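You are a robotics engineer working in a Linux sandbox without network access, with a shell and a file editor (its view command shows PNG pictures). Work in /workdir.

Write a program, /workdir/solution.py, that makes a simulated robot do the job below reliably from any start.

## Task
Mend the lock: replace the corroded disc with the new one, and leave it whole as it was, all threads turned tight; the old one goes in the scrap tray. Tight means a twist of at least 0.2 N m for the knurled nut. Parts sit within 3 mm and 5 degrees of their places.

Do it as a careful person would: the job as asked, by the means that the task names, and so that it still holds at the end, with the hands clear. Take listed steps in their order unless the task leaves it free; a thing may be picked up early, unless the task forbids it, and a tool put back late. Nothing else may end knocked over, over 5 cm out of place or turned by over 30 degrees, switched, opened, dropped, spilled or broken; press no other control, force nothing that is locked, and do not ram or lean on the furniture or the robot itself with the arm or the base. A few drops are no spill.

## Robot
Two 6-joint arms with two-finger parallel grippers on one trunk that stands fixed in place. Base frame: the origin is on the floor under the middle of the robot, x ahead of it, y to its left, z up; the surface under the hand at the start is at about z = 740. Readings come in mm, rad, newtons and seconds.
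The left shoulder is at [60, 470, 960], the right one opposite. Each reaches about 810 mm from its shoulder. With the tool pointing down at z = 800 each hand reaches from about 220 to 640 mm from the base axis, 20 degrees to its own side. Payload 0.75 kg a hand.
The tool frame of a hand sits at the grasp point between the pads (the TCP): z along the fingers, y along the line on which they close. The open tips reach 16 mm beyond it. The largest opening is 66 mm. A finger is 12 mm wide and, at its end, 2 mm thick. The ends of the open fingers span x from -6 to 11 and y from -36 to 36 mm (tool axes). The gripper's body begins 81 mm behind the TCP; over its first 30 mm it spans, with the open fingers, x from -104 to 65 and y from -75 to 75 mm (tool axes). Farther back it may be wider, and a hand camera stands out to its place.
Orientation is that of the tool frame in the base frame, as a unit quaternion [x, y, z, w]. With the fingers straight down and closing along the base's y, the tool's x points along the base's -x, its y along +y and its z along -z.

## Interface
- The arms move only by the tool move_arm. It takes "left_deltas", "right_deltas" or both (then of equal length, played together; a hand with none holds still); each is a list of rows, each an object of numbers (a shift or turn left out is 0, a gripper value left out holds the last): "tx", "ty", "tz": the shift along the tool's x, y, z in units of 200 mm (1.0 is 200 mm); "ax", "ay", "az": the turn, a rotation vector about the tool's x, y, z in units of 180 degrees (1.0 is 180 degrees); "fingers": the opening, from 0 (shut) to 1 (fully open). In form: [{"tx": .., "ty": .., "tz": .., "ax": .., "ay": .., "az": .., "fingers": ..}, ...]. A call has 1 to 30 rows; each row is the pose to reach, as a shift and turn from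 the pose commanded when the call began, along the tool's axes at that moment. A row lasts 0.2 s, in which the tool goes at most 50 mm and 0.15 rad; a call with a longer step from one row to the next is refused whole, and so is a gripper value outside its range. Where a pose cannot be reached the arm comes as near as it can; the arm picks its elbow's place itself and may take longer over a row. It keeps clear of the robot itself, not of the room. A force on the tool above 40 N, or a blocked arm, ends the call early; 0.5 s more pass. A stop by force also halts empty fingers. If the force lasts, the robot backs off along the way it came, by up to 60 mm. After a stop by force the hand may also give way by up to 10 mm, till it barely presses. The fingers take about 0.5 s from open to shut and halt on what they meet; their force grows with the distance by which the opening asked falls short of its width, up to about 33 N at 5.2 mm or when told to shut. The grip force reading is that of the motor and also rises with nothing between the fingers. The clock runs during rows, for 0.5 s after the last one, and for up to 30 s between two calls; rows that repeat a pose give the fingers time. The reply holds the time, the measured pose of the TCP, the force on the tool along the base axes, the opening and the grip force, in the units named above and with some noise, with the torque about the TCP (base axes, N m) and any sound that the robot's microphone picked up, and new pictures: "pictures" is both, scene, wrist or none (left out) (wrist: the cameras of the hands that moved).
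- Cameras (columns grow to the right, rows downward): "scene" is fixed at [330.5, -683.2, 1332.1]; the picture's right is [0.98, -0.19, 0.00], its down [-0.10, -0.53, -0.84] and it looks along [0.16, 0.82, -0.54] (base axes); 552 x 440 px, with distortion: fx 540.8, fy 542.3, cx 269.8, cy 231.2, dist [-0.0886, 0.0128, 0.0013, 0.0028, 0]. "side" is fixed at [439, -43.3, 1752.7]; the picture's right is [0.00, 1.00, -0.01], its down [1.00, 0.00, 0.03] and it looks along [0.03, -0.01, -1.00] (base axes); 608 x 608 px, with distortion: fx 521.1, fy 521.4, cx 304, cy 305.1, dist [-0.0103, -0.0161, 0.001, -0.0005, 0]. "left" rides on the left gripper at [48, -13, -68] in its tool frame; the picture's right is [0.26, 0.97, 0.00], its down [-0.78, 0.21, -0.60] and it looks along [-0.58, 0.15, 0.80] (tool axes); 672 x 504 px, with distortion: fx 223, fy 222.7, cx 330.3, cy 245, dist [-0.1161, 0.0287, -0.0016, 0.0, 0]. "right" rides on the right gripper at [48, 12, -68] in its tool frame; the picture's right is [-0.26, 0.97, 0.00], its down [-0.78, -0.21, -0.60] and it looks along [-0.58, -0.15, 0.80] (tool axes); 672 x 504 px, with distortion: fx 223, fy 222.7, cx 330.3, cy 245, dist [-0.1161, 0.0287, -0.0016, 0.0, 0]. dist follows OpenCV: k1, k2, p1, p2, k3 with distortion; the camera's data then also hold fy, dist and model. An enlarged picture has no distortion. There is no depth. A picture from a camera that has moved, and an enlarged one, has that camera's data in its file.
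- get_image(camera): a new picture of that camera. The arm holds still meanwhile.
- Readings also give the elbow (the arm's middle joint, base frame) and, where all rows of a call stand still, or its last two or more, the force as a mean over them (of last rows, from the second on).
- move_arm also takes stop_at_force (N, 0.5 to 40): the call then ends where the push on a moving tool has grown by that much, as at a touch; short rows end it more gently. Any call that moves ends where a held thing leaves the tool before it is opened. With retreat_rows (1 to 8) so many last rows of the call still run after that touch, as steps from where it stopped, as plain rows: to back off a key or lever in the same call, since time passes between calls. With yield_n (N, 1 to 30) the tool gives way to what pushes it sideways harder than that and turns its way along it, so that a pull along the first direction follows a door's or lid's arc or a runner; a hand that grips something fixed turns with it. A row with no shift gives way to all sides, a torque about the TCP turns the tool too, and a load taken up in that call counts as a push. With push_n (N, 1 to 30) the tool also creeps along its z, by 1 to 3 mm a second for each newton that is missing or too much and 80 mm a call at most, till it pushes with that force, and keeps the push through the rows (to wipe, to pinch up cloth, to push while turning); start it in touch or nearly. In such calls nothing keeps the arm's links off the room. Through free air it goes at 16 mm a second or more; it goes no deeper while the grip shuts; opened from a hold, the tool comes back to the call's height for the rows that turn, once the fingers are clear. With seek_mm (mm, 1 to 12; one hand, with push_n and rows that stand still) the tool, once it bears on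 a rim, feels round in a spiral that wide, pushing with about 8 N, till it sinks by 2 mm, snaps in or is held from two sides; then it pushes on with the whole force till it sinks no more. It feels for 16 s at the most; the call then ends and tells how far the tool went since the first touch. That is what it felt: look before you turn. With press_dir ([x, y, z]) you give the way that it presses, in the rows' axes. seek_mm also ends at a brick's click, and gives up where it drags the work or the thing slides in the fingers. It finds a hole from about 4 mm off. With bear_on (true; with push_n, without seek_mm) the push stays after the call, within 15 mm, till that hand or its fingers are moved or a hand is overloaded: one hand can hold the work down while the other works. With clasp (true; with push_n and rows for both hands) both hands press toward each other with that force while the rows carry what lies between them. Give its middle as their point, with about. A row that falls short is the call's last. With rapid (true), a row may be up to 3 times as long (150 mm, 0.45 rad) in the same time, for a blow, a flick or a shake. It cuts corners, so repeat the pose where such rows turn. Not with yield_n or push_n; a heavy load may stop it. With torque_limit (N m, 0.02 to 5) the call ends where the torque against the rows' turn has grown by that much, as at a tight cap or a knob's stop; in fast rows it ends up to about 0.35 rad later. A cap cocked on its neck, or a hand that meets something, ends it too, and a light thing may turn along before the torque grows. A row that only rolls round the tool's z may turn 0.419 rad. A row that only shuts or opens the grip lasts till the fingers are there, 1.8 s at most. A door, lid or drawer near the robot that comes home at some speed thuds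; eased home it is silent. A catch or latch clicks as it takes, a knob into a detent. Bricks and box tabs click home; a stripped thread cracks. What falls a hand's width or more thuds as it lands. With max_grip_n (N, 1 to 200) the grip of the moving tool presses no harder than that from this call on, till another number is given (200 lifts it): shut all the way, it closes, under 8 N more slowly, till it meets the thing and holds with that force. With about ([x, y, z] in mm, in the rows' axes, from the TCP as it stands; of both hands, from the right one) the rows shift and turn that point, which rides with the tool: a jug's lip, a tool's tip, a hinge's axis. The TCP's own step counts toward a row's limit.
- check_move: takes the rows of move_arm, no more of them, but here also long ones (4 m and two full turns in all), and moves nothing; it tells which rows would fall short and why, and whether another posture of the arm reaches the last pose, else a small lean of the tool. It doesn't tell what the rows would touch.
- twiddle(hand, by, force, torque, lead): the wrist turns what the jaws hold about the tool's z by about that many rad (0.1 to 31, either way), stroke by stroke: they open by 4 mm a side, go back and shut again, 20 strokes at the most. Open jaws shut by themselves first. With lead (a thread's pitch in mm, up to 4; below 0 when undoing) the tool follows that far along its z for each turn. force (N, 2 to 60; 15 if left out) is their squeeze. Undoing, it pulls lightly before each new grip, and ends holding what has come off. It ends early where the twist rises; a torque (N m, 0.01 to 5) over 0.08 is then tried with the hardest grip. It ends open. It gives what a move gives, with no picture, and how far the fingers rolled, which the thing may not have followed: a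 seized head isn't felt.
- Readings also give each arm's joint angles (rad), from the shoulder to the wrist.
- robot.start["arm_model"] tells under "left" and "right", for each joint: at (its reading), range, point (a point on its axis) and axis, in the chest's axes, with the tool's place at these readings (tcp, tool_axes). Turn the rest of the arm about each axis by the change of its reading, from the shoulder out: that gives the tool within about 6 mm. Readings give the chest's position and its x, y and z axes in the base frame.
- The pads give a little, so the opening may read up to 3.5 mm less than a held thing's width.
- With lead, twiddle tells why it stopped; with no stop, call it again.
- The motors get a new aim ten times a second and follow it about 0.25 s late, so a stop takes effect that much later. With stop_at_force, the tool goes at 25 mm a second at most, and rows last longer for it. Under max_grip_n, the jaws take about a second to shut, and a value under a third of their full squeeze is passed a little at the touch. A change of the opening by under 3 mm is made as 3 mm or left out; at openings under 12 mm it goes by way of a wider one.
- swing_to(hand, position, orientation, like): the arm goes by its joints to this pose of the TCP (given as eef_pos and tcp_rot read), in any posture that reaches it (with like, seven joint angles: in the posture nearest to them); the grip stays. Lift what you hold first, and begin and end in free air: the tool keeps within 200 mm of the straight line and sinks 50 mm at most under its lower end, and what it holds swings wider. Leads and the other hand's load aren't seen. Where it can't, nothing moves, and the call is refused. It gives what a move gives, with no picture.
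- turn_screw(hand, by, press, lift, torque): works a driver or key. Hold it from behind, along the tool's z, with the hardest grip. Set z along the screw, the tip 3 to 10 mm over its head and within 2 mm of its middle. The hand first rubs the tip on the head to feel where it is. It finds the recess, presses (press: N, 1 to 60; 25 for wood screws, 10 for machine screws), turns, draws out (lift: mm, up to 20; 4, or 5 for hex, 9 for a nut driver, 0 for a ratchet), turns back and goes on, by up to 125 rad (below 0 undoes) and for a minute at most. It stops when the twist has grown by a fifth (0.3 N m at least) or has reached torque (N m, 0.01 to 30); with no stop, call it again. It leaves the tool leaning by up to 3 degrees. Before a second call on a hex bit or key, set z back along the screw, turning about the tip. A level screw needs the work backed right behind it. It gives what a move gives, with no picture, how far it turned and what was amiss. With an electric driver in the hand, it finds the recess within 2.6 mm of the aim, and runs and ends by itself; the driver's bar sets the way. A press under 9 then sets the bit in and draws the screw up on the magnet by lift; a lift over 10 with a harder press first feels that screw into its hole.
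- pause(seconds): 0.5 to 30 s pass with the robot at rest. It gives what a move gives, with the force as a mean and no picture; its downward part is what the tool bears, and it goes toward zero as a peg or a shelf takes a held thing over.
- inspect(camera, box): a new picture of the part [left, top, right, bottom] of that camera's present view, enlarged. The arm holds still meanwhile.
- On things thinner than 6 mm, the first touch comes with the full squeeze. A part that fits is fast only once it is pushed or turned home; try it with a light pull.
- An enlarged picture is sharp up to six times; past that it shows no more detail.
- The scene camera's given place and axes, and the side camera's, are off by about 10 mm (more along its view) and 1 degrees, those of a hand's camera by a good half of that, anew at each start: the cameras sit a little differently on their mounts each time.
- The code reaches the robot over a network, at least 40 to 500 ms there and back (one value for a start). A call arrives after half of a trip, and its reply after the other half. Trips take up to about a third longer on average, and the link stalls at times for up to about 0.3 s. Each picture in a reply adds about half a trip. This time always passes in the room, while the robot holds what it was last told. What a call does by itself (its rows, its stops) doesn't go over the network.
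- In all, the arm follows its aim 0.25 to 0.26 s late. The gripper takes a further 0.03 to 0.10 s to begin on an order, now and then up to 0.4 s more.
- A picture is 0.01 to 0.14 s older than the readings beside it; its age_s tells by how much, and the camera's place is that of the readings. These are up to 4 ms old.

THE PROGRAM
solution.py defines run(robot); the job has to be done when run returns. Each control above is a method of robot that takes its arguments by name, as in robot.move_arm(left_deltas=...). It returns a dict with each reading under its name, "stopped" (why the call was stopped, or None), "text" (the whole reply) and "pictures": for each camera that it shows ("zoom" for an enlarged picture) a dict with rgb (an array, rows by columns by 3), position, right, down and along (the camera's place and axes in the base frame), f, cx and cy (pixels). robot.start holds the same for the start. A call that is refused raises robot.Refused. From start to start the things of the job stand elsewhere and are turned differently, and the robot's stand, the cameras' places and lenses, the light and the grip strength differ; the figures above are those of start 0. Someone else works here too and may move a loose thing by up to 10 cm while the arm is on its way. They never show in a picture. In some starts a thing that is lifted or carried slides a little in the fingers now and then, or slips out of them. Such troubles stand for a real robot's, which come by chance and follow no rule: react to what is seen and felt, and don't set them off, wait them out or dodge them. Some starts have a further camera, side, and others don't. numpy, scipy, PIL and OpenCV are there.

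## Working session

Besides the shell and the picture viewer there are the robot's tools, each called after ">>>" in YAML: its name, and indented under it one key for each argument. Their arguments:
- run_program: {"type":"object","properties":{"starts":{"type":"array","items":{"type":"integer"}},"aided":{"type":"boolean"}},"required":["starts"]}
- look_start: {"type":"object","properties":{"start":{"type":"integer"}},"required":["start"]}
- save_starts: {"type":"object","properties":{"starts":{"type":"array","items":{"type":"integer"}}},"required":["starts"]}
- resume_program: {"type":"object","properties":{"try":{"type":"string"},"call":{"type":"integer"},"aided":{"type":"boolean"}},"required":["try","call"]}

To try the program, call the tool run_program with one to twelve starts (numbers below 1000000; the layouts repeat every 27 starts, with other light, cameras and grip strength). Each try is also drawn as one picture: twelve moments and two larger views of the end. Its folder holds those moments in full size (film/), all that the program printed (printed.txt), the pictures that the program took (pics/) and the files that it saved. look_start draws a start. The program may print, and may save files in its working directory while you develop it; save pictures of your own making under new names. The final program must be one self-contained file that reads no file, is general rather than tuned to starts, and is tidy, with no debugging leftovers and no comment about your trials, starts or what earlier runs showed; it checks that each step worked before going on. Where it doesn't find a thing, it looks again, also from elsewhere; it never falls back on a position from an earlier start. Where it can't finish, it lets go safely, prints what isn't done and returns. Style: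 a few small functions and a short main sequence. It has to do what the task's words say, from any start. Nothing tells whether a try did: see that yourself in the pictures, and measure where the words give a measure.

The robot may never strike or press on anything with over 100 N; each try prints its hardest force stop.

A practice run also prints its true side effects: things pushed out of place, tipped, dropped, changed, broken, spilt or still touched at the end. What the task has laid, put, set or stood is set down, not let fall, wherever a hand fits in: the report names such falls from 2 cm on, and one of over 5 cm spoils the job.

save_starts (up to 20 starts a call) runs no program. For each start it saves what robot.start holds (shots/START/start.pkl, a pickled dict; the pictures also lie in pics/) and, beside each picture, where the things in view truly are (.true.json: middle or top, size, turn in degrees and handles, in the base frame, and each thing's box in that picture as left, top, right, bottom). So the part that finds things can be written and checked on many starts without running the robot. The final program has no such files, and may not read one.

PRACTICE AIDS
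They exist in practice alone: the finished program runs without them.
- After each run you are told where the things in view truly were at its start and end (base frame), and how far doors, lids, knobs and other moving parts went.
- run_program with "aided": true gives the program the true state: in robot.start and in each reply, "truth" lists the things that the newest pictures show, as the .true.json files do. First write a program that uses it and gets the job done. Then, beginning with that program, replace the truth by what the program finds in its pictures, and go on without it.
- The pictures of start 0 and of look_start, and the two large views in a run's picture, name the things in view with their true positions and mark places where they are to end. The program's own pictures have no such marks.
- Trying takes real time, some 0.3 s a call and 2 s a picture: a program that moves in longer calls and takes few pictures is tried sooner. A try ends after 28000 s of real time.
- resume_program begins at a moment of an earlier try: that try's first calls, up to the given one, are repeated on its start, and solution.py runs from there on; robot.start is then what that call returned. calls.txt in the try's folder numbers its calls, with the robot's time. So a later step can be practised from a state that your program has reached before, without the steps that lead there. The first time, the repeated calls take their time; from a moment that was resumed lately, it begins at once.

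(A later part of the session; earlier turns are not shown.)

```bash
cd /workdir && cat src/job.py src/dev2.py
```

```text
TIGHT, PITCH = 0.48, 1.0
# Half the roll of the hand in a stroke; a stroke takes the nut from one of its flats to another.
HALF_STROKES = (1.19, 0.8, 0.4)
# Shifts (mm, mm, rad) by which a part is tried on its pin again where it has caught on the tip.
DITHERS = [(0, 0, 0)] * 3 + [(1.2 * np.cos(a), 1.2 * np.sin(a), 0.008 * np.sin(2.5 * a)) for a in np.arange(6) * 2.4]


def close_on(hand, part):
    hand.grip(0)
    if not part.kind.width - 5.5 < hand.opening < part.kind.width + 1.5:
        part.fallen = True
        raise Trouble(f"the fingers did not close on the {part.kind.name}")
    hand.part, hand.load = part, inverse(hand.now) @ part.place
    hand.load[1, 3] = 0


def let_go(hand, rise=22):
    opening, hand.part = hand.part.kind.opening, None
    hand.grip(opening)
    hand.move(raised(hand.now, rise + 8), pace=8, free=False)
    hand.move(raised(hand.now, -6), pace=8)


def lift(bench, hand):
    """Lifts what the hand has taken straight up, and sees that it has come along."""
    hand.move(raised(hand.now, 32), pace=5, free=False)
    bench.rise(hand)
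    hand.part.fitted = False
    hand.see_load()


def set_down(hand, place):
    part, goal = hand.part, place @ inverse(hand.load)
    hand.move(raised(goal, 18 if part.fallen else 7), pace=12)
    hand.lower(raised(goal, -14))
    lies = hand.now @ hand.load
    part.place = upright((*lies[:2, 3], place[2, 3]), yaw_of(lies))
    SAY('set down', part.kind.name, gap(place, lies)[:3], hand.force)  # DEV
    let_go(hand)


def park(bench, hand):
    """Sets what the hand holds down on the table, where that is seen to be bare."""
    for _ in range(4):
        place = bench.parking_place(hand)
        bench.travel(hand, place @ inverse(hand.load))
        near = distances(place) < hand.part.kind.proper.size[0] + 18
        taken = near & (cv2.medianBlur(votes([bench.chart(hand)], *BARE), 5) < 0)
        if taken.sum() < 12:
            return set_down(hand, place)
        SAY('TAKEN', taken.sum())  # DEV
        bench.bare &= ~taken
    raise Trouble(f"there is no bare place for the {hand.part.kind.name}")


def table_grasp(bench, part):
    """The hand and the grasp for a loose part, and whether they are as wanted or merely get hold of it."""
    obstacles, options = bench.obstacles(part), []
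    yaws = np.arange(0, 360, 15) if part.kind.righted and not part.kind.oblong else [0]
    for yaw, (hand, grasp) in itertools.product(yaws, bench.wanted(part)):
        place = part.place @ upright((0, 0, 0), np.radians(yaw))
        options.append((bench.effort(hand, place @ grasp, part.kind.opening, obstacles), place, hand, grasp))
    effort, place, hand, grasp = min(options, key=lambda option: option[0])
    if effort < 8:
        part.place = place
        return hand, grasp, True
    headings = part.kind.headings + tuple(range(-180, 180, 6)) * (not part.kind.oblong)
    return *bench.best_grasp(part.kind, part.place, bench.hands, headings, obstacles), False


def land_on(bench, hand, part, grasp):
    """Brings the open fingers down round a loose part, measuring it on the way. Tells whether they got there."""
    bench.travel(hand, part.place @ grasp, part.kind.opening)
    for height, reach in ((60, 16), (28, 8), (28, 8), (28, 8)):
        hand.move(raised(part.place @ grasp, height))
        askew = part.fallen and part is bench.cover
        if not bench.examine(hand, part, part.place, reach, 0.45 if part.kind.righted else 0.55, askew):
            bench.search(part)
            return False
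        part.place = raised(part.place, max(bench.table - 6 - part.place[2, 3], 0))
        goal = part.place @ grasp
        off = gap(hand.now, goal)
        if abs(off[5]) > 0.2 or clearance(goal, part.kind.opening, bench.obstacles(part)) < -4:
            return False
        if height < 30 and np.linalg.norm(off[:2]) < 3.5:
            hand.move(raised(goal, 1), pace=7)
            hand.lower(goal)
            SAY('landed', gap(goal, hand.now)[:3])  # DEV
            if np.linalg.norm(gap(hand.now, goal)[:3]) < 4:
                return True
    return False


def pick_up(bench, part):
    """Takes a loose part, following it where it has moved. Returns the hand, and the grasp if that is as wanted."""
    if part.fallen:
        bench.search(part)
    for _ in range(6):
        hand, grasp, wanted = table_grasp(bench, part)
        if land_on(bench, hand, part, grasp):
            close_on(hand, part)
            lift(bench, hand)
            return hand, grasp if wanted else None
    raise Trouble(f"the {part.kind.name} can't be taken")


def fetch(bench, part):
    """Gets a loose part into the hand that puts it on; rights it or sets it down anew where that is needed."""
    for _ in range(8):
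        hand, grasp = pick_up(bench, part)
        kind = part.kind
        if grasp is not None and kind.righted is None:
            part.fallen = False
            return hand
        if grasp is not None:
            tumbled = pose(UP * kind.size[2] / 2, turn([0, TUMBLE, 0])) @ pose(-UP * kind.righted.size[2] / 2)
            part.kind, hand.load = kind.righted, inverse(grasp) @ tumbled
        park(bench, hand)
    raise Trouble(f"the {part.kind.name} can't be taken the right way")


def come_over(bench, hand, part, goal, opening=None):
    """Takes the hand to above this pose at a part's seat, and gets its bearings from the lock.

    From over the nut too little of the lock shows, so there the hand first looks from over the nearest spindle.
    """
    if part is bench.nut:
        seat = bench.seat(bench.knobs[-1])
        come_over(bench, hand, bench.knobs[-1], seat @ bench.best_grasp(KNOB, seat, [hand])[1], opening)
    bench.travel(hand, goal, opening)
    if part is not bench.nut:
        bench.sight(hand, part, rough=True)


def go_by_nut(bench, hand, seen):
    """Takes the nut, whose place on its stud is known, as the hand's landmark."""
    bench.nut.place = bench.on_pin(bench.nut)
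    hand.correct(pose(gap(seen, bench.nut.place)[:3]) @ hand.now, hand.read)


def on_seat(bench, hand, part):
    """Looks at a part on its pin from close above. Returns how far it is from its place, or None if it is not there."""
    if part is not bench.nut:
        bench.sight(hand, part)
    place = bench.on_pin(part)
    part.place = place @ upright((0, 0, 0), gap(place, part.place)[5])
    found, off = bench.examine(hand, part, part.place, 7), gap(place, part.place)
    if not found or np.linalg.norm(off[:2]) > (7 if part is bench.nut else 4):
        return None
    if part is bench.nut:
        go_by_nut(bench, hand, part.place)
    return off


def grip_on_lock(bench, part):
    """Takes hold of a part on its pin. Returns the hand, or None where the part is not there."""
    hand, grasp = bench.fitting(part)
    goal = bench.on_pin(part) @ grasp
    come_over(bench, hand, part, goal, part.kind.opening)
    hand.move(raised(goal, 24), pace=12)
    if on_seat(bench, hand, part) is None:
        part.fitted, part.fallen = False, True
        return None
    goal = raised(goal, max(0, gap(bench.on_pin(part), part.place)[2]))
    for attempt in range(3):
        if attempt:
            hand.move(raised(goal, 24), pace=8, free=False)
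        hand.move(raised(goal, 1), pace=7)
        (on_seat if part is bench.nut else Bench.sight)(bench, hand, part)
        if np.linalg.norm(gap(hand.now, goal)[:2]) < 2.2 and hand.now[2, 3] > goal[2, 3] - 3:
            break
    hand.lower(goal)
    SAY('landed', gap(goal, hand.now)[:3])  # DEV
    part.error, part.fallen = hand.error, False
    close_on(hand, part)
    return hand


def off_seat(bench, hand):
    """How far the held part is from its seat, as seen. The cover hides the lock, so there the joints tell."""
    if hand.part.kind is not COVER:
        bench.sight(hand, hand.part)
    if not hand.see_load():
        raise Trouble(f"the {hand.part.kind.name} does not lie in the fingers as it should")
    off = gap(bench.seat(hand.part), hand.now @ hand.load)
    SAY('off seat', off[:3], np.degrees(off[3:]), hand.force, TRUTH(hand))  # DEV
    return off


def nut_pose(bench, roll):
    return bench.on_pin(bench.nut) @ upright((0, 0, 0), roll) @ bench.fitting(bench.nut)[1]


def strokes(bench, hand, way):
    """Sets the open fingers round the nut again and again, and gives the pose to turn it to."""
    for half in HALF_STROKES:
        if np.isfinite([hand.strain(nut_pose(bench, roll)) for roll in (-half, half)]).all():
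            break
    else:
        raise Trouble("the hand can't turn the nut")
    aside = np.zeros(3)
    while True:
        hand.grip(NUT.opening)
        hand.move(nut_pose(bench, -way * half), spin=0.22, rapid=True)
        bench.nut.lift += way * half / np.pi * PITCH
        end = pose(aside) @ nut_pose(bench, way * half)
        yield raised(end, -0.7)
        aside = np.clip(aside + 0.5 * gap(end, hand.now)[:3], -5, 5)
        SAY('stroke', round(bench.nut.lift, 1), gap(end, hand.now)[:3], aside, hand.opening, hand.torque[2], TRUTH(hand))  # DEV


def spin(hand, end, force=200):
    hand.grip(0, force)
    hand.move(end, spin=0.2, rapid=True, free=False)


def unscrew(bench, hand):
    """Undoes the nut till it comes along with the hand."""
    nut = bench.nut
    for _ in range(6):
        for end in strokes(bench, hand, 1):
            spin(hand, end)
            if nut.lift > NUT.rest + 0.2:
                break
        hand.grip(NUT.opening)
        hand.move(nut_pose(bench, -0.5), spin=0.22, rapid=True)
        spin(hand, raised(nut_pose(bench, 0), -0.7))
        hand.load = inverse(hand.now) @ bench.on_pin(nut)
        if hand.see_load():
            go_by_nut(bench, hand, hand.now @ hand.load)
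        nut.lift = NUT.rest
        if not hand.tug():
            return
        nut.lift -= 0.5
    raise Trouble("the nut does not come off")


def tighten(hand, end):
    """Turns the nut on with the hardest grip, a little at a time. Tells whether it has become tight."""
    hand.grip(0)
    twists = [0.0] * 10
    for aim in hand.aims_along(hand.course([end], 5, 0.045)):
        hand.send([aim])
        twists.append(hand.torque[2])
        SAY('tighten', hand.torque[2], round((hand.aim - hand.joints)[5] * 1e3), hand.opening, TRUTH(hand))  # DEV
        if (twists[-1] > TIGHT and twists[-2] > 0.15) or np.mean(twists[-10:]) > 0.65 * TIGHT:
            hand.send([np.r_[hand.aim[:5], hand.joints[5]]])
            return True
    return False


def screw_down(bench, hand):
    """Runs the nut down its thread with a light grip, and the last of the way slowly, till it is tight."""
    for end in strokes(bench, hand, -1):
        if bench.nut.lift > 0.15:
            spin(hand, end, 8)
        elif tighten(hand, end):
            bench.nut.lift = 0.0
            return
        elif bench.nut.lift < -2.5:
            bench.nut.lift = 0.0
            raise Trouble("the nut does not run down tight")


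def press(hand, most):
    """Presses the held part down harder and harder, up to this force, and eases off. Tells whether it snapped in."""
    easy = hand.aim
    for _ in range(most // 2):
        hand.push_down(4)
        SAY('press', hand.force, 'snap' in hand.text)  # DEV
        snapped = "snap" in hand.text
        if snapped or hand.force[2] > most:
            break
    hand.send(np.linspace(hand.aim, easy, 4)[1:])
    return snapped


def carrying(bench, hand, height, shift):
    """The hand's pose with the held part this high over its seat, and shifted (mm, mm, rad)."""
    return bench.seat(hand.part) @ upright((*shift[:2], height), shift[2]) @ inverse(hand.load)


def hover(bench, hand, shift):
    """Measures where the held part is, and brings it to just over the tip of its pin."""
    catch = hand.part.kind.catch
    hand.move(carrying(bench, hand, catch + 26, shift), pace=8, free=False)
    hand.move(carrying(bench, hand, catch + 16, shift), pace=8)
    off_seat(bench, hand)
    hand.move(carrying(bench, hand, catch + 3, shift), pace=4)
    SAY('hover', gap(carrying(bench, hand, catch + 3, shift), hand.now)[:3], hand.force, TRUTH(hand))  # DEV


def slide_on(bench, hand):
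    """Lowers the held part over its pin as far as it goes easily. Tells whether it has snapped home already."""
    part, kind, aside, snapped = hand.part, hand.part.kind, np.zeros(3), False
    for shift in DITHERS:
        hover(bench, hand, aside + shift)
        hand.lower(carrying(bench, hand, kind.rest - 5, aside))
        off = off_seat(bench, hand)
        if kind.rest + 2.5 <= off[2] < kind.catch - 0.3 and np.linalg.norm(off[:2]) < 1.8:
            snapped = press(hand, 12)
            hand.lower(carrying(bench, hand, kind.rest - 5, aside))
            off = off_seat(bench, hand)
        if off[2] < kind.rest + 2.5:
            part.fitted, part.place = True, hand.now @ hand.load
            return snapped
        aside[:2] = np.clip(aside[:2] - 0.4 * (off[:2] @ bench.lock[:2, :2] - shift[:2]), -1.5, 1.5)
    raise Trouble(f"the {kind.name} does not go on its pin")


def start_thread(bench, hand):
    """Feels the held nut onto its stud and turns it a little, till a tug shows that the thread has caught."""
    nut, aside = bench.nut, np.zeros(3)
    for _ in range(5):
        hover(bench, hand, aside)
        hand.seek()
        lies = hand.now @ hand.load
        off = gap(bench.seat(nut), lies)
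        SAY('sought', off[:3], hand.force, TRUTH(hand))  # DEV
        if np.linalg.norm(off[:2]) < 8:
            hand.move(lies @ upright(-UP, -0.8) @ inverse(hand.load), spin=0.12, free=False)
        nut.fitted = hand.tug()
        hand.aim = hand.easy_aim(hand.joints)
        if nut.fitted:
            nut.lift, nut.place = NUT.rest - 0.8 / (2 * np.pi) * PITCH, bench.on_pin(nut)
            return
        bench.travel(hand, nut_pose(bench, 0))
        aside[:2] = np.clip(aside[:2] - 0.15 * off[:2] @ bench.lock[:2, :2], -3, 3)
    raise Trouble("the nut does not catch its thread")


def take_off(bench, part):
    """Gets a part off the lock, or from where it has fallen. Returns the hand that holds it."""
    hand = grip_on_lock(bench, part) if part.fitted else None
    if hand is None:
        return fetch(bench, part)
    if part.kind is NUT:
        unscrew(bench, hand)
    lift(bench, hand)
    return hand


def set_aside(bench, part):
    park(bench, take_off(bench, part))


def put_on(bench, part):
    """Puts a disc, the cover or a knob on the lock, presses a knob home, and sees that the part sits as it should."""
    if part.fitted:
        set_aside(bench, part)
    hand = fetch(bench, part)
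    goal = bench.seat(part) @ inverse(hand.load)
    if part is bench.cover:
        bench.travel(hand, goal)
        hand.error = part.error
    else:
        come_over(bench, hand, part, goal)
    home = slide_on(bench, hand) or part.kind is not KNOB or press(hand, 30)
    let_go(hand)
    off = on_seat(bench, hand, part)
    SAY('CHECK', part.kind.name, off is not None, *([] if off is None else [off[:3], np.degrees(off[5]).round(1)]), home)  # DEV
    if off is None or off[2] > (2 if home else 0.6) or abs(off[5]) > np.radians(3.5):
        raise Trouble(f"the {part.kind.name} does not sit right")


def screw_on(bench):
    """Starts the nut on its stud, turns it tight, and sees that it is down on the cover."""
    nut = bench.nut
    if not nut.fitted:
        hand = fetch(bench, nut)
        come_over(bench, hand, nut, bench.seat(nut) @ inverse(hand.load))
        start_thread(bench, hand)
        let_go(hand)
    hand = grip_on_lock(bench, nut)
    if hand is None:
        raise Trouble("the nut is not on its stud")
    screw_down(bench, hand)
    let_go(hand)
    off = on_seat(bench, hand, nut)
    SAY('CHECK', 'nut', off is not None, *([] if off is None else [off[:3], 0]), True)  # DEV
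    if off is None or off[2] > 2.5:
        set_aside(bench, nut)
        raise Trouble("the nut does not come down on the cover")


def tell_discs(bench):
    """Tells the corroded disc from the sound ones: it is green."""
    middle = bench.discs[1]
    hand, grasp = bench.fitting(middle)
    bench.travel(hand, raised(bench.seat(middle) @ grasp, 80), DISC.opening)
    bench.sight(hand, middle, rough=True)
    view = hand.look(carried(bench.seat(middle), block(25, 70, 0, 12)))
    greens = []
    for part in bench.discs:
        points = carried(inverse(hand.eye) @ bench.seat(part), drum((11, 9)))
        clear = ~hidden(points, hand.fingers())
        colours = view.sample(view.pixels(points)[None])[0, clear]
        greens.append(np.median(np.log(colours[:, 1] / colours[:, 0])) if clear.sum() > 8 else -1)
    SAY('greens', np.array(greens))  # DEV
    if max(greens) < np.median(greens) + 0.15:
        raise Trouble("none of the discs looks corroded")
    bench.old_disc = bench.discs[np.argmax(greens)]
    bench.old_disc.kind, bench.old_disc.fitting, bench.new_disc.offset = OLD_DISC, None, bench.old_disc.offset


def scrap(bench):
    """Lays the corroded disc in the middle of the tray."""
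    part, tray = bench.old_disc, bench.tray
    hand = take_off(bench, part)
    for _ in range(5):
        places = [raised(tray.place, TRAY_FLOOR) @ upright((0, 0, 0), yaw) for yaw in np.radians(np.arange(0, 360, 10))]
        efforts = [bench.effort(hand, place @ inverse(hand.load), DISC.opening, bench.obstacles(tray)) for place in places]
        if np.isinf(min(efforts)):
            raise Trouble(f"the {hand.side} hand does not reach the tray")
        place = places[np.argmin(efforts)]
        bench.travel(hand, raised(place @ inverse(hand.load), 120))
        if not bench.pick_out(tray, [bench.chart(hand)], 0.3):
            bench.search(tray)
        elif np.linalg.norm(gap(place, tray.place)[:2]) < 20:
            break
    else:
        raise Trouble("the tray does not stay in view")
    place[:2, 3] = tray.place[:2, 3]
    set_down(hand, place)
    bench.rise(hand)
    if not bench.pick_out(part, [bench.chart(hand)], 0.6, ["red"]) or np.linalg.norm(gap(place, part.place)[:2]) > 40:
        raise Trouble("the corroded disc is not in the tray")


def recover(bench):
    """After a step has gone wrong: leaves every part on the lock or the table, and the hands empty and clear."""
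    for hand in bench.hands:
        part = hand.part
        if part is not None:
            if not part.fitted and not hand.holding:
                lies = hand.now @ hand.load
                part.kind, part.fallen = part.kind.proper, True
                part.fitted = part is not bench.cover and np.linalg.norm(gap(bench.seat(part), lies)[:2]) < 12
                part.place = upright((*lies[:2, 3], bench.table + part.fitted * part.offset[2]), yaw_of(lies))
            if part.fitted or not hand.holding:
                hand.part = None
        if hand is bench.busy or hand.adrift:
            if hand.part is None:
                hand.grip(max(hand.opening + 8, DISC.opening))
            bench.fly(hand, raised(bench.aloft(hand.now), 20 * hand.adrift), pace=10, free=False)
            if hand.adrift:
                hand.swing(hand.easy_aim(hand.joints))
            if hand.part is not None:
                park(bench, hand)


def persist(bench, step, *things):
    """Tries a step several times. Returns None once it has worked, or else what went wrong last."""
    trouble = None
    for _ in range(6):
        try:
            if trouble is not None:
                recover(bench)
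            step(bench, *things)
            return None
        except Trouble as error:
            trouble = error
            SAY('TROUBLE', error)  # DEV
    return trouble


def leave(bench):
    recover(bench)
    for hand in bench.hands:
        bench.rest(hand)


def run(robot):
    bench = Bench(robot)
    steps = [("ready the hands", Bench.wake), ("find the lock, the tray and the new disc", Bench.survey),
             *[(f"take off knob {k + 1}", set_aside, knob) for k, knob in enumerate(bench.knobs)],
             ("take off the nut", set_aside, bench.nut), ("take off the cover", set_aside, bench.cover),
             ("find the corroded disc", tell_discs), ("lay the corroded disc in the tray", scrap),
             ("put on the new disc", put_on, bench.new_disc), ("put on the cover", put_on, bench.cover),
             ("screw the nut tight", screw_on),
             *[(f"press on knob {k + 1}", put_on, knob) for k, knob in enumerate(bench.knobs)]]
    for count, (_, step, *things) in enumerate(steps):
        if STEP(bench, count, steps): continue  # DEV
        trouble = persist(bench, step, *things)
        if trouble is not None:
            print(f"Gave up: {trouble}. Not done: " + "; ".join(name for name, *_ in steps[count:]) + ".")
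            break
    else:
        print("The lock is mended.")
    trouble = persist(bench, leave)
    if trouble is not None:
        print(f"Not done: take the hands away ({trouble}).")


import pickle, time
np.set_printoptions(precision=1, suppress=True, linewidth=200)
RECORD=[]; COUNT={'calls':0,'draw':0,'t0':time.time()}; RESUME=None
class Counting:
    def __init__(s,robot): s.r=robot; s.start=robot.start; s.Refused=robot.Refused; s.last=robot.start; s.truth=None
    def __getattr__(s,name):
        def call(**kw):
            COUNT['calls']+=1; s.last=getattr(s.r,name)(**kw)
            if s.last.get('truth'): s.truth=s.last['truth']
            return s.last
        return call
OUT=open('dev.txt','w')
def SAY(*a): print(f"[{COUNT['calls']}]",*a,file=OUT,flush=True)
def LOG(h,kind,x):
    e=dict(call=COUNT['calls'],kind=kind,side=h.side,aim=h.aim.copy(),joints=h.joints.copy(),read=h.read.copy(),now=h.now,lead=h.leads(h.joints),bias=h.bias.copy(),mount=h.mount.copy(),opening=h.opening,force=h.force,torque=h.torque,load=h.load,part=h.part and h.part.kind.name,truth=h.robot.last.get('truth'))
    if kind=='send':
        e['time']=x['time']; heard=[l for l in x['text'].split('\n') if l.startswith('heard')]
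        if x['stopped'] or heard: SAY('!!',h.side,'t',x['time'],h.now[:3,3],'F',h.force,'w',h.opening,x['stopped'],heard)
    RECORD.append(e)
def DRAW(view,seen,m,label):
    im=view.rgb.copy()
    if len(m):
        ok=(m[:,7]>0)&(np.abs(misses(view,seen,m))<1.5)
        for p,o in zip(view.pixels(carried(seen,m[:,:3])),ok): cv2.circle(im,(int(p[0]*16),int(p[1]*16)),14,(0,255,0) if o else (255,0,0),-1,cv2.LINE_AA,4)
    cv2.putText(im,label,(5,im.shape[0]-8),0,0.5,(255,0,255),2); COUNT['draw']+=1
    cv2.imwrite(f"d{COUNT['calls']:04d}_{COUNT['draw']:03d}.jpg",im[:,:,::-1])
def NEAR(robot,name,p):
    name={'new disc':'disc','corroded disc':'disc'}.get(name,name)
    t=[t for t in (robot.last.get('truth') or []) if name in t['name'] and 'centre' in t and 'goal' not in t['name']]
    t=sorted(t,key=lambda t:np.linalg.norm(np.array(t['centre'])-p))[:1]
    return ' '.join(f"T{np.round(t['centre'],1)} z{t['foot_top_z'][0]} y{t['yaw']} t{t['tilt']}" for t in t)
def TRUTH(h): return NEAR(h.robot,h.part.kind.name,(h.now@h.load)[:3,3])
def NOTE_SIGHT(b,h,v,T,sh,match,reach):
    d=gap(h.now,b.lock@inverse(T)@h.mount); SAY('  sight',h.side[0],reach,round(sh,2),d[:3],np.degrees(d[3:])); DRAW(v,T,match(T,3),f'sight {sh:.2f}')
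def NOTE_LOAD(h,v,T,sh,cl):
    d=gap(h.now@h.load,h.eye@T); SAY('  load',h.part.kind.name,round(sh,2),round(float(cl),2),d[:3],np.degrees(d[3:]),'w',h.opening); DRAW(v,T,matcher(v,h.part.kind.solids,h.fingers())(T,3),f'load {sh:.2f}')
def ATT(k): return 'up' if k.righted is None else 'side' if k.oblong else 'flip'
def NOTE_PART(h,part,kind,place,v,T,sh,others):
    Q=h.eye@T; d=gap(place,Q); SAY('  examine',kind.name,ATT(kind),round(sh,2),d[:3],np.degrees(d[3:]),'at',Q[:3,3],np.degrees(yaw_of(Q)).round(1),NEAR(h.robot,kind.name,Q[:3,3])); DRAW(v,T,matcher(v,kind.solids,others)(T,3),f'part {ATT(kind)} {sh:.2f}')
    RECORD[-1].update(start=inverse(h.eye)@place,what=kind.name,lock=inverse(h.eye)@BENCH[0].lock,shut=BENCH[0].cover.fitted)
BENCH=[None]
KINDS={k.name:k for k in (DISC,NEW_DISC,OLD_DISC,KNOB,NUT,COVER,TRAY)}
def STATE(b):
    T=b.things(); ix=lambda L,x:None if x is None else L.index(x)
    return dict(calls=COUNT['calls'],lock=b.lock,table=b.table,bare=b.bare,busy=ix(b.hands,b.busy),old=ix(T,b.old_disc),
      things=[dict(kind=t.kind.name,offset=t.offset,fitted=t.fitted,fallen=t.fallen,lift=t.lift,place=t.place,error=t.error,fitting=t.fitting and (ix(b.hands,t.fitting[0]),t.fitting[1])) for t in T],
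      hands=[{k:getattr(h,k) for k in ('aim','joints','read','bias','mount','opening','error','adrift')} for h in b.hands])
STATES={}
def STEP(b,count,steps):
    BENCH[0]=b
    if RESUME and count<RESUME[1]: return True
    if RESUME and count==RESUME[1]:
        s=pickle.load(open(f'/workdir/runs/{RESUME[0]}/states.pkl','rb'))[count]; T=b.things(); COUNT['calls']=s['calls']
        b.lock,b.table,b.bare=s['lock'],s['table'],s['bare'][-len(CELLS):]; b.busy=None if s['busy'] is None else b.hands[s['busy']]; b.old_disc=None if s['old'] is None else T[s['old']]
        for t,d in zip(T,s['things']):
            t.__dict__.update(d); t.kind=KINDS[d['kind']]; t.fitting=d['fitting'] and (b.hands[d['fitting'][0]],d['fitting'][1])
        for h,d in zip(b.hands,s['hands']): h.__dict__.update(d)
        if not b.nut.fitted: b.nut.lift=6.0
        PATCH(b)
    STATES[count]=pickle.loads(pickle.dumps(STATE(b))); pickle.dump(STATES,open('states.pkl','wb')); pickle.dump(RECORD,open('log.pkl','wb'))
    SAY('=====',count,steps[count][0],'t',b.hands[0].robot.last.get('time'),'real',round(time.time()-COUNT['t0']))
    if count==STOP_AT: raise SystemExit
STOP_AT=None; PATCH=lambda b:None
_run=run
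def run(robot):
    if RESUME: robot.start=pickle.load(open(f'/workdir/runs/{RESUME[0]}/start.pkl','rb'))
    pickle.dump(dict(robot.start),open('start.pkl','wb'))
    try: _run(Counting(robot))
    except SystemExit: pass
    except Exception as e:
        import traceback; SAY('CRASH',traceback.format_exc()); print('CRASH',repr(e))
    finally: pickle.dump(RECORD,open('log.pkl','wb')); SAY('END real',round(time.time()-COUNT['t0']))
```

```bash
cd /workdir && cat src/geo.py src/edges.py src/marks.py
```

```text
import contextlib
import itertools
from dataclasses import dataclass, replace

import cv2
import numpy as np
from scipy.optimize import least_squares
from scipy.spatial import ConvexHull
from scipy.spatial.transform import Rotation

UP = np.array([0.0, 0.0, 1.0])


def pose(place=(0, 0, 0), axes=np.eye(3)):
    matrix = np.eye(4)
    matrix[:3, :3], matrix[:3, 3] = axes, place
    return matrix


def turn(vector):
    return Rotation.from_rotvec(vector).as_matrix()


def upright(place, yaw=0.0):
    return pose(place, turn(UP * yaw))


def yaw_of(matrix):
    return np.arctan2(matrix[1, 0], matrix[0, 0])


def wrapped(angle):
    return (angle + np.pi) % (2 * np.pi) - np.pi


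def raised(place, height):
    return pose(UP * height) @ place


def nudge(step):
    return pose(step[:3], turn(step[3:6]))


def inverse(matrix):
    return np.linalg.inv(matrix)


def carried(matrix, points):
    return np.asarray(points, float) @ matrix[:3, :3].T + matrix[:3, 3]


def gap(start, end):
    """Shift and turn, along the room's axes, from one pose to another."""
    twist = Rotation.from_matrix(end[:3, :3] @ start[:3, :3].T).as_rotvec()
    return np.r_[end[:3, 3] - start[:3, 3], twist]


def between(start, end, share):
    step = gap(start, end) * share
    return pose(start[:3, 3] + step[:3], turn(step[3:]) @ start[:3, :3])


def unit(vectors):
    return vectors / np.maximum(np.linalg.norm(vectors, axis=-1, keepdims=True), 1e-9)


class View:
    """A picture with its lens; points are given in the camera's frame."""

    def __init__(self, picture):
        self.rgb = np.asarray(picture["rgb"])
        self.focal = np.array([picture["f"], picture.get("fy", picture["f"])], float)
        self.centre = np.array([picture["cx"], picture["cy"]], float)
        self.dist = np.array(picture.get("dist", [0] * 5), float)
        axes = np.array([picture["right"], picture["down"], picture["along"]], float).T
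        self.read = pose(picture["position"], Rotation.from_matrix(axes).as_matrix())
        self.size = np.array(self.rgb.shape[1::-1])
        self.tone = cv2.GaussianBlur(np.sqrt(self.rgb.astype(np.float32) + 8) * 16, (0, 0), 0.9)

    def pixels(self, points):
        flat = points[..., :2] / np.maximum(points[..., 2:], 1.0)
        x, y = flat[..., 0], flat[..., 1]
        k1, k2, p1, p2, _ = self.dist
        r2 = np.minimum(x * x + y * y, 9.0)
        radial = 1 + r2 * (k1 + k2 * r2)
        bent = np.stack([x * radial + 2 * p1 * x * y + p2 * (r2 + 2 * x * x),
                         y * radial + 2 * p2 * x * y + p1 * (r2 + 2 * y * y)], -1)
        return bent * self.focal + self.centre

    def rays(self, pixels):
        pixels = np.asarray(pixels, float).reshape(-1, 2)
        rays = np.c_[(pixels - self.centre) / self.focal, np.ones(len(pixels))]
        for _ in range(20):
            rays[:, :2] += 0.8 * (pixels - self.pixels(rays * 100)) / self.focal
        return rays

    def shows(self, pixels, margin=2):
        return ((pixels > margin) & (pixels < self.size - 1 - margin)).all(-1)

    def sample(self, pixels, image=None):
        image = self.tone if image is None else image
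        grid = pixels.reshape(-1, pixels.shape[-2], 2).astype(np.float32)
        found = cv2.remap(image, grid, None, cv2.INTER_LINEAR, borderMode=cv2.BORDER_REPLICATE)
        return found.reshape(pixels.shape[:-1] + image.shape[2:])


ANY, WARM, COOL, DARK, BRIGHT, DULL = (0, 0), (1, 0), (-1, 0), (0, -1), (0, 1), (-1, -0.3)


def line(start, end, spacing, cue):
    """Points along an edge: place, direction, and how the inside differs (warmth, brightness)."""
    length = np.linalg.norm(end - start)
    count = max(1, round(length / spacing))
    share = (np.arange(count)[:, None] + 0.5) / count
    return np.c_[start + share * (end - start), np.tile([*(end - start) / length, *cue], (count, 1))]


class Solid:
    """A convex body. It hides what lies behind it and, given a cue, lends its outline to a fit."""

    def __init__(self, corners, cue=None, spacing=2.0, opaque=True):
        self.corners, self.cue, self.spacing, self.opaque = np.array(corners, float), cue, spacing, opaque
        hull = ConvexHull(self.corners)
        self.planes = np.unique(hull.equations.round(6), axis=0)
        self.facets, self.top = hull.equations, self.corners[:, 2].max()
        self.seams = np.array([(a, b, *np.delete(hull.simplices[a], k))
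                               for a, others in enumerate(hull.neighbors) for k, b in enumerate(others) if a < b])

    def outline(self, eye):
        facing = self.facets[:, :3] @ eye + self.facets[:, 3] > 0
        edges = [np.zeros((0, 8))]
        for _, _, i, j in self.seams[facing[self.seams[:, 0]] != facing[self.seams[:, 1]]]:
            a, b = self.corners[i], self.corners[j]
            if np.cross(a - eye, b - eye) @ (self.corners.mean(0) - eye) < 0:
                a, b = b, a
            edges.append(line(a, b, self.spacing, self.cue))
        return np.vstack(edges)

    def distance(self, points):
        return (points @ self.planes[:, :3].T + self.planes[:, 3]).max(1).min()

    def hides(self, eye, points):
        slope = (points - eye) @ self.planes[:, :3].T
        cross = -(self.planes[:, :3] @ eye + self.planes[:, 3]) / np.where(np.abs(slope) < 1e-9, 1e-9, slope)
        enter = np.where(slope < 0, cross, 0).max(1)
        leave = np.where(slope >= 0, cross, np.inf).min(1)
        return (enter < leave) & (enter < 1 - 0.3 / np.linalg.norm(points - eye, axis=1))


def block(half_x, half_y, *levels):
    """Corners of a box; a level is a height, or a height and how far the sides are drawn in there."""
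    levels = [level if np.ndim(level) else (level, 0) for level in levels]
    return [(a * (half_x - inset), b * (half_y - inset), z) for a in (-1, 1) for b in (-1, 1) for z, inset in levels]


def drum(*rings, y=0.0, count=40):
    """Corners of a turned part from its rings (radius, height)."""
    angles = np.arange(count) * 2 * np.pi / count
    return [(r * np.cos(a), y + r * np.sin(a), z) for r, z in rings for a in angles]


def hidden(points, others):
    """Which points (camera's frame) lie behind other things, each given as (solids, pose)."""
    blocked = np.zeros(len(points), bool)
    for solids, seen in others:
        back = inverse(seen)
        for solid in solids:
            if solid.opaque:
                blocked |= solid.hides(back[:3, 3], carried(back, points))
    return blocked


def outline(solids, seen, others=()):
    """The edges of a thing that show in this pose, in the thing's frame."""
    eye = inverse(seen)[:3, 3]
    edges = []
    for solid in solids:
        if solid.cue is not None:
            own = solid.outline(eye)
            rest = [([other for other in solids if other is not solid], seen), *others]
            points = carried(seen, own[:, :3])
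            edges.append(own[~hidden(points, rest) & (points[:, 2] > 10)])
    return np.vstack(edges)


def across(view, seen, edges):
    """Where edges lie in the picture, and the direction out of the thing."""
    spots = view.pixels(carried(seen, edges[:, :3]))
    along = unit(view.pixels(carried(seen, edges[:, :3] + 0.1 * edges[:, 3:6])) - spots)
    return spots, along[:, ::-1] * [1, -1]


def agreement(inner, outer, cues):
    """From -1 to 1: how well the colours on the two sides of edges differ in the way of their cues."""
    def traits(tone):
        return np.stack([(tone[..., 0] - tone[..., 2]) / tone.sum(-1) * 25, np.log(tone.sum(-1)) * 5], -1)

    change = traits(inner) - traits(outer)
    told = np.abs(cues).sum(-1) > 0
    return np.clip(np.where(told, (change * cues).sum(-1), np.abs(change).sum(-1)), -1, 1)


def edge_offsets(view, spots, normals, cues, reach):
    """How far out from each spot the nearest edge of the right kind lies, and how clear it is."""
    steps = np.arange(-reach - 3, reach + 4.0)
    tracks = spots[:, None] + steps[None, :, None] * normals[:, None]
    sideways = normals[:, None, ::-1] * [1, -1]
    profile = sum(view.sample(tracks + k * sideways) for k in (-2.0, 0.0, 2.0)) / 3
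    change = np.linalg.norm(profile[:, 3:-1] - profile[:, 1:-3], axis=2) / 2
    before, here, after = change[:, :-2], change[:, 1:-1], change[:, 2:]
    clear = np.maximum(agreement(profile[:, :-6], profile[:, 6:], cues[:, None]), 0) * np.minimum(here / 5, 1)
    clear *= (here >= before) & (here > after) & (clear > 0.15)
    best = (clear * here ** 0.25 * np.exp(-(steps[3:-3] / reach) ** 2)).argmax(1)
    a, b, c, clear = (values[np.arange(len(spots)), best] for values in (before, here, after, clear))
    return steps[3:-3][best] + np.clip(0.5 * (a - c) / np.minimum(a - 2 * b + c, -1e-6), -0.5, 0.5), clear


def edge_matches(view, seen, edges, reach):
    """Rows of: point on the thing, pixel that it should lie on, direction in which that counts, trust."""
    spots, normals = across(view, seen, edges)
    shown = view.shows(spots, 5)
    if not shown.any():
        return np.zeros((0, 8))
    edges, spots, normals = edges[shown], spots[shown], normals[shown]
    offsets, clear = edge_offsets(view, spots, normals, edges[:, 6:], reach)
    return np.c_[edges[:, :3], spots + offsets[:, None] * normals, normals, clear]


def misses(view, seen, matches):
    return ((view.pixels(carried(seen, matches[:, :3])) - matches[:, 3:5]) * matches[:, 5:7]).sum(1)


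def fit(view, start, match, leeway, reaches, pivot=(0, 0, 0)):
    """Move a thing's pose (in the camera's frame) till it lies on what match(pose, reach) finds.

    leeway says how far the start may be wrong (mm and rad, about the pivot, along the thing's axes).
    Returns the pose and the share of the thing's features that were found where they belong.
    """
    def moved(step):
        return start @ pose(pivot) @ nudge(step) @ pose(np.negative(pivot))

    step, share, firmness = np.zeros(6), 0.0, np.array(leeway, float) ** -2
    for reach in reaches:
        matches = match(moved(step), reach)
        if len(matches) < 10:
            return start, 0.0
        miss, scale = misses(view, moved(step), matches), max(0.7, reach / 3)
        slopes = np.array([(misses(view, moved(step + probe), matches) - miss) / probe.max()
                           for probe in np.diag([1e-2] * 3 + [1e-4] * 3)]).T
        change = np.zeros(6)
        for widen in (3, 2, 1.5, 1, 1, 1, 1, 1):
            weight = matches[:, 7] / (1 + ((miss + slopes @ change) / (widen * scale)) ** 2) ** 2 / (2 * scale ** 2)
            change = -np.linalg.solve(slopes.T @ (slopes * weight[:, None]) + np.diag(firmness),
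                                      slopes.T @ (weight * miss) + firmness * step)
        step = step + change
        share = np.mean((matches[:, 7] > 0) & (np.abs(misses(view, moved(step), matches)) < 1.5))
    return moved(step), share


def best_shift(view, start, edges, shifts, width):
    """The pose, of these shifts along the thing's axes, at which its edges agree best with the picture."""
    if len(edges) < 10:
        return start, 0.0
    edges = edges[::1 + len(edges) // 200]
    _, normals = across(view, start, edges)
    spots = view.pixels(carried(start, edges[:, :3]) + (shifts @ start[:3, :3].T)[:, None])
    merit = agreement(view.sample(spots - width * normals), view.sample(spots + width * normals), edges[:, 6:])
    merit = (merit * view.shows(spots)).mean(1)
    return start @ pose(shifts[merit.argmax()]), merit.max()


def lattice(reach, spacing):
    spans = [np.arange(-(r // spacing), r // spacing + 1) * spacing for r in reach]
    return np.stack(np.meshgrid(*spans, indexing="ij"), -1).reshape(-1, 3)


SPINDLES = (72.0, 26.0, -20.0)
STUD = -74.0
NUMERALS = np.array([(x, y + spindle, area) for spindle in SPINDLES for x, y, area in
                     ((18.0, 0.15, 14.0), (6.05, -17.2, 25.5), (-14.1, -12.05, 25.8), (-16.0, 8.95, 26.2))])


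def flattened(view, seen, half_x, half_y, height, scale):
    """The picture as it would look from straight above, on a level plane of the thing."""
    x, y = np.meshgrid(np.arange(-half_x, half_x, 1 / scale), np.arange(-half_y, half_y, 1 / scale), indexing="ij")
    points = np.stack([x, y, np.full_like(x, height)], -1)
    spots = view.pixels(carried(seen, points))
    return view.sample(spots, view.rgb).astype(np.float32), points, view.shows(spots)


def numeral_matches(view, seen, height, others, reach):
    """Matches for the white numerals on the cover, whose top lies at this height."""
    flat, points, shown = flattened(view, seen, 36, 110, height, 4)
    pale = flat.min(2)
    ground = cv2.morphologyEx(pale, cv2.MORPH_OPEN, np.ones((17, 17), np.uint8))
    peak = cv2.dilate(pale, np.ones((13, 13), np.uint8))
    ink = (pale > (ground + peak) / 2) & (peak > ground + 35) & (peak > 1.5 * ground) & shown
    _, _, stats, middles = cv2.connectedComponentsWithStats(ink.astype(np.uint8))
    middles, areas = middles[1:, ::-1] / 4 + points[0, 0, :2], stats[1:, 4] / 16
    patches = carried(seen, [(x + a, y + b, height) for x, y, _ in NUMERALS for a in (-4, 0, 4) for b in (-3, 0, 3)])
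    clear = (~hidden(patches, others) & view.shows(view.pixels(patches), 4)).reshape(len(NUMERALS), -1).all(1)
    offsets = middles[None] - NUMERALS[:, None, :2]
    alike = np.abs(np.log(areas[None] / NUMERALS[:, 2:])) < 0.5
    printed, found = np.nonzero(alike & clear[:, None] & (np.linalg.norm(offsets, axis=2) < reach))
    offsets = offsets[printed, found]
    apart = np.linalg.norm(offsets[:, None] - offsets, axis=2)
    votes = np.exp(-(apart / 3) ** 2).sum(1) - np.linalg.norm(offsets, axis=1) / 50
    return np.array([(*NUMERALS[printed[k], :2], height, *view.pixels(carried(seen, [*middles[found[k]], height])),
                      *direction, 12.0)
                     for k in range(len(votes)) if apart[votes.argmax(), k] < 4
                     for direction in np.eye(2)]).reshape(-1, 8)


def finger_edges(opening):
    """The outline of both fingertips in the hand's frame, whose origin lies midway between the tips."""
    edges = []
    for side in (-1, 1):
        near, far, outer = np.array([(5, 0, 0), (-4.9, 0, 0), (5, 1.55, 0)])
        corners = [far + [-6.4, 1.66, -18], far, near, outer, outer + [3.5, 8.0, -18]]
        corners = [(corner + [0, opening / 2 + 0.1, 0]) * [1, side, 1] for corner in corners]
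        edges += [line(*(corners[k], corners[k + 1])[::side], 0.8, DARK) for k in (0, 1, 3)]
    return np.vstack(edges)


FINGERS = [Solid([(x, side * y, z) for z, xs, ys in ((1, (6, -6), (-0.7, 3)), (-74, (21, -33), (3, 38)))
                  for x in xs for y in ys]) for side in (-1, 1)]


def fingers_in_view(hand, opening):
    """The fingers as things that hide others; hand is the hand's pose in the camera's frame."""
    return [([finger], hand @ pose((0, side * opening / 2, 0))) for finger, side in zip(FINGERS, (-1, 1))]
```

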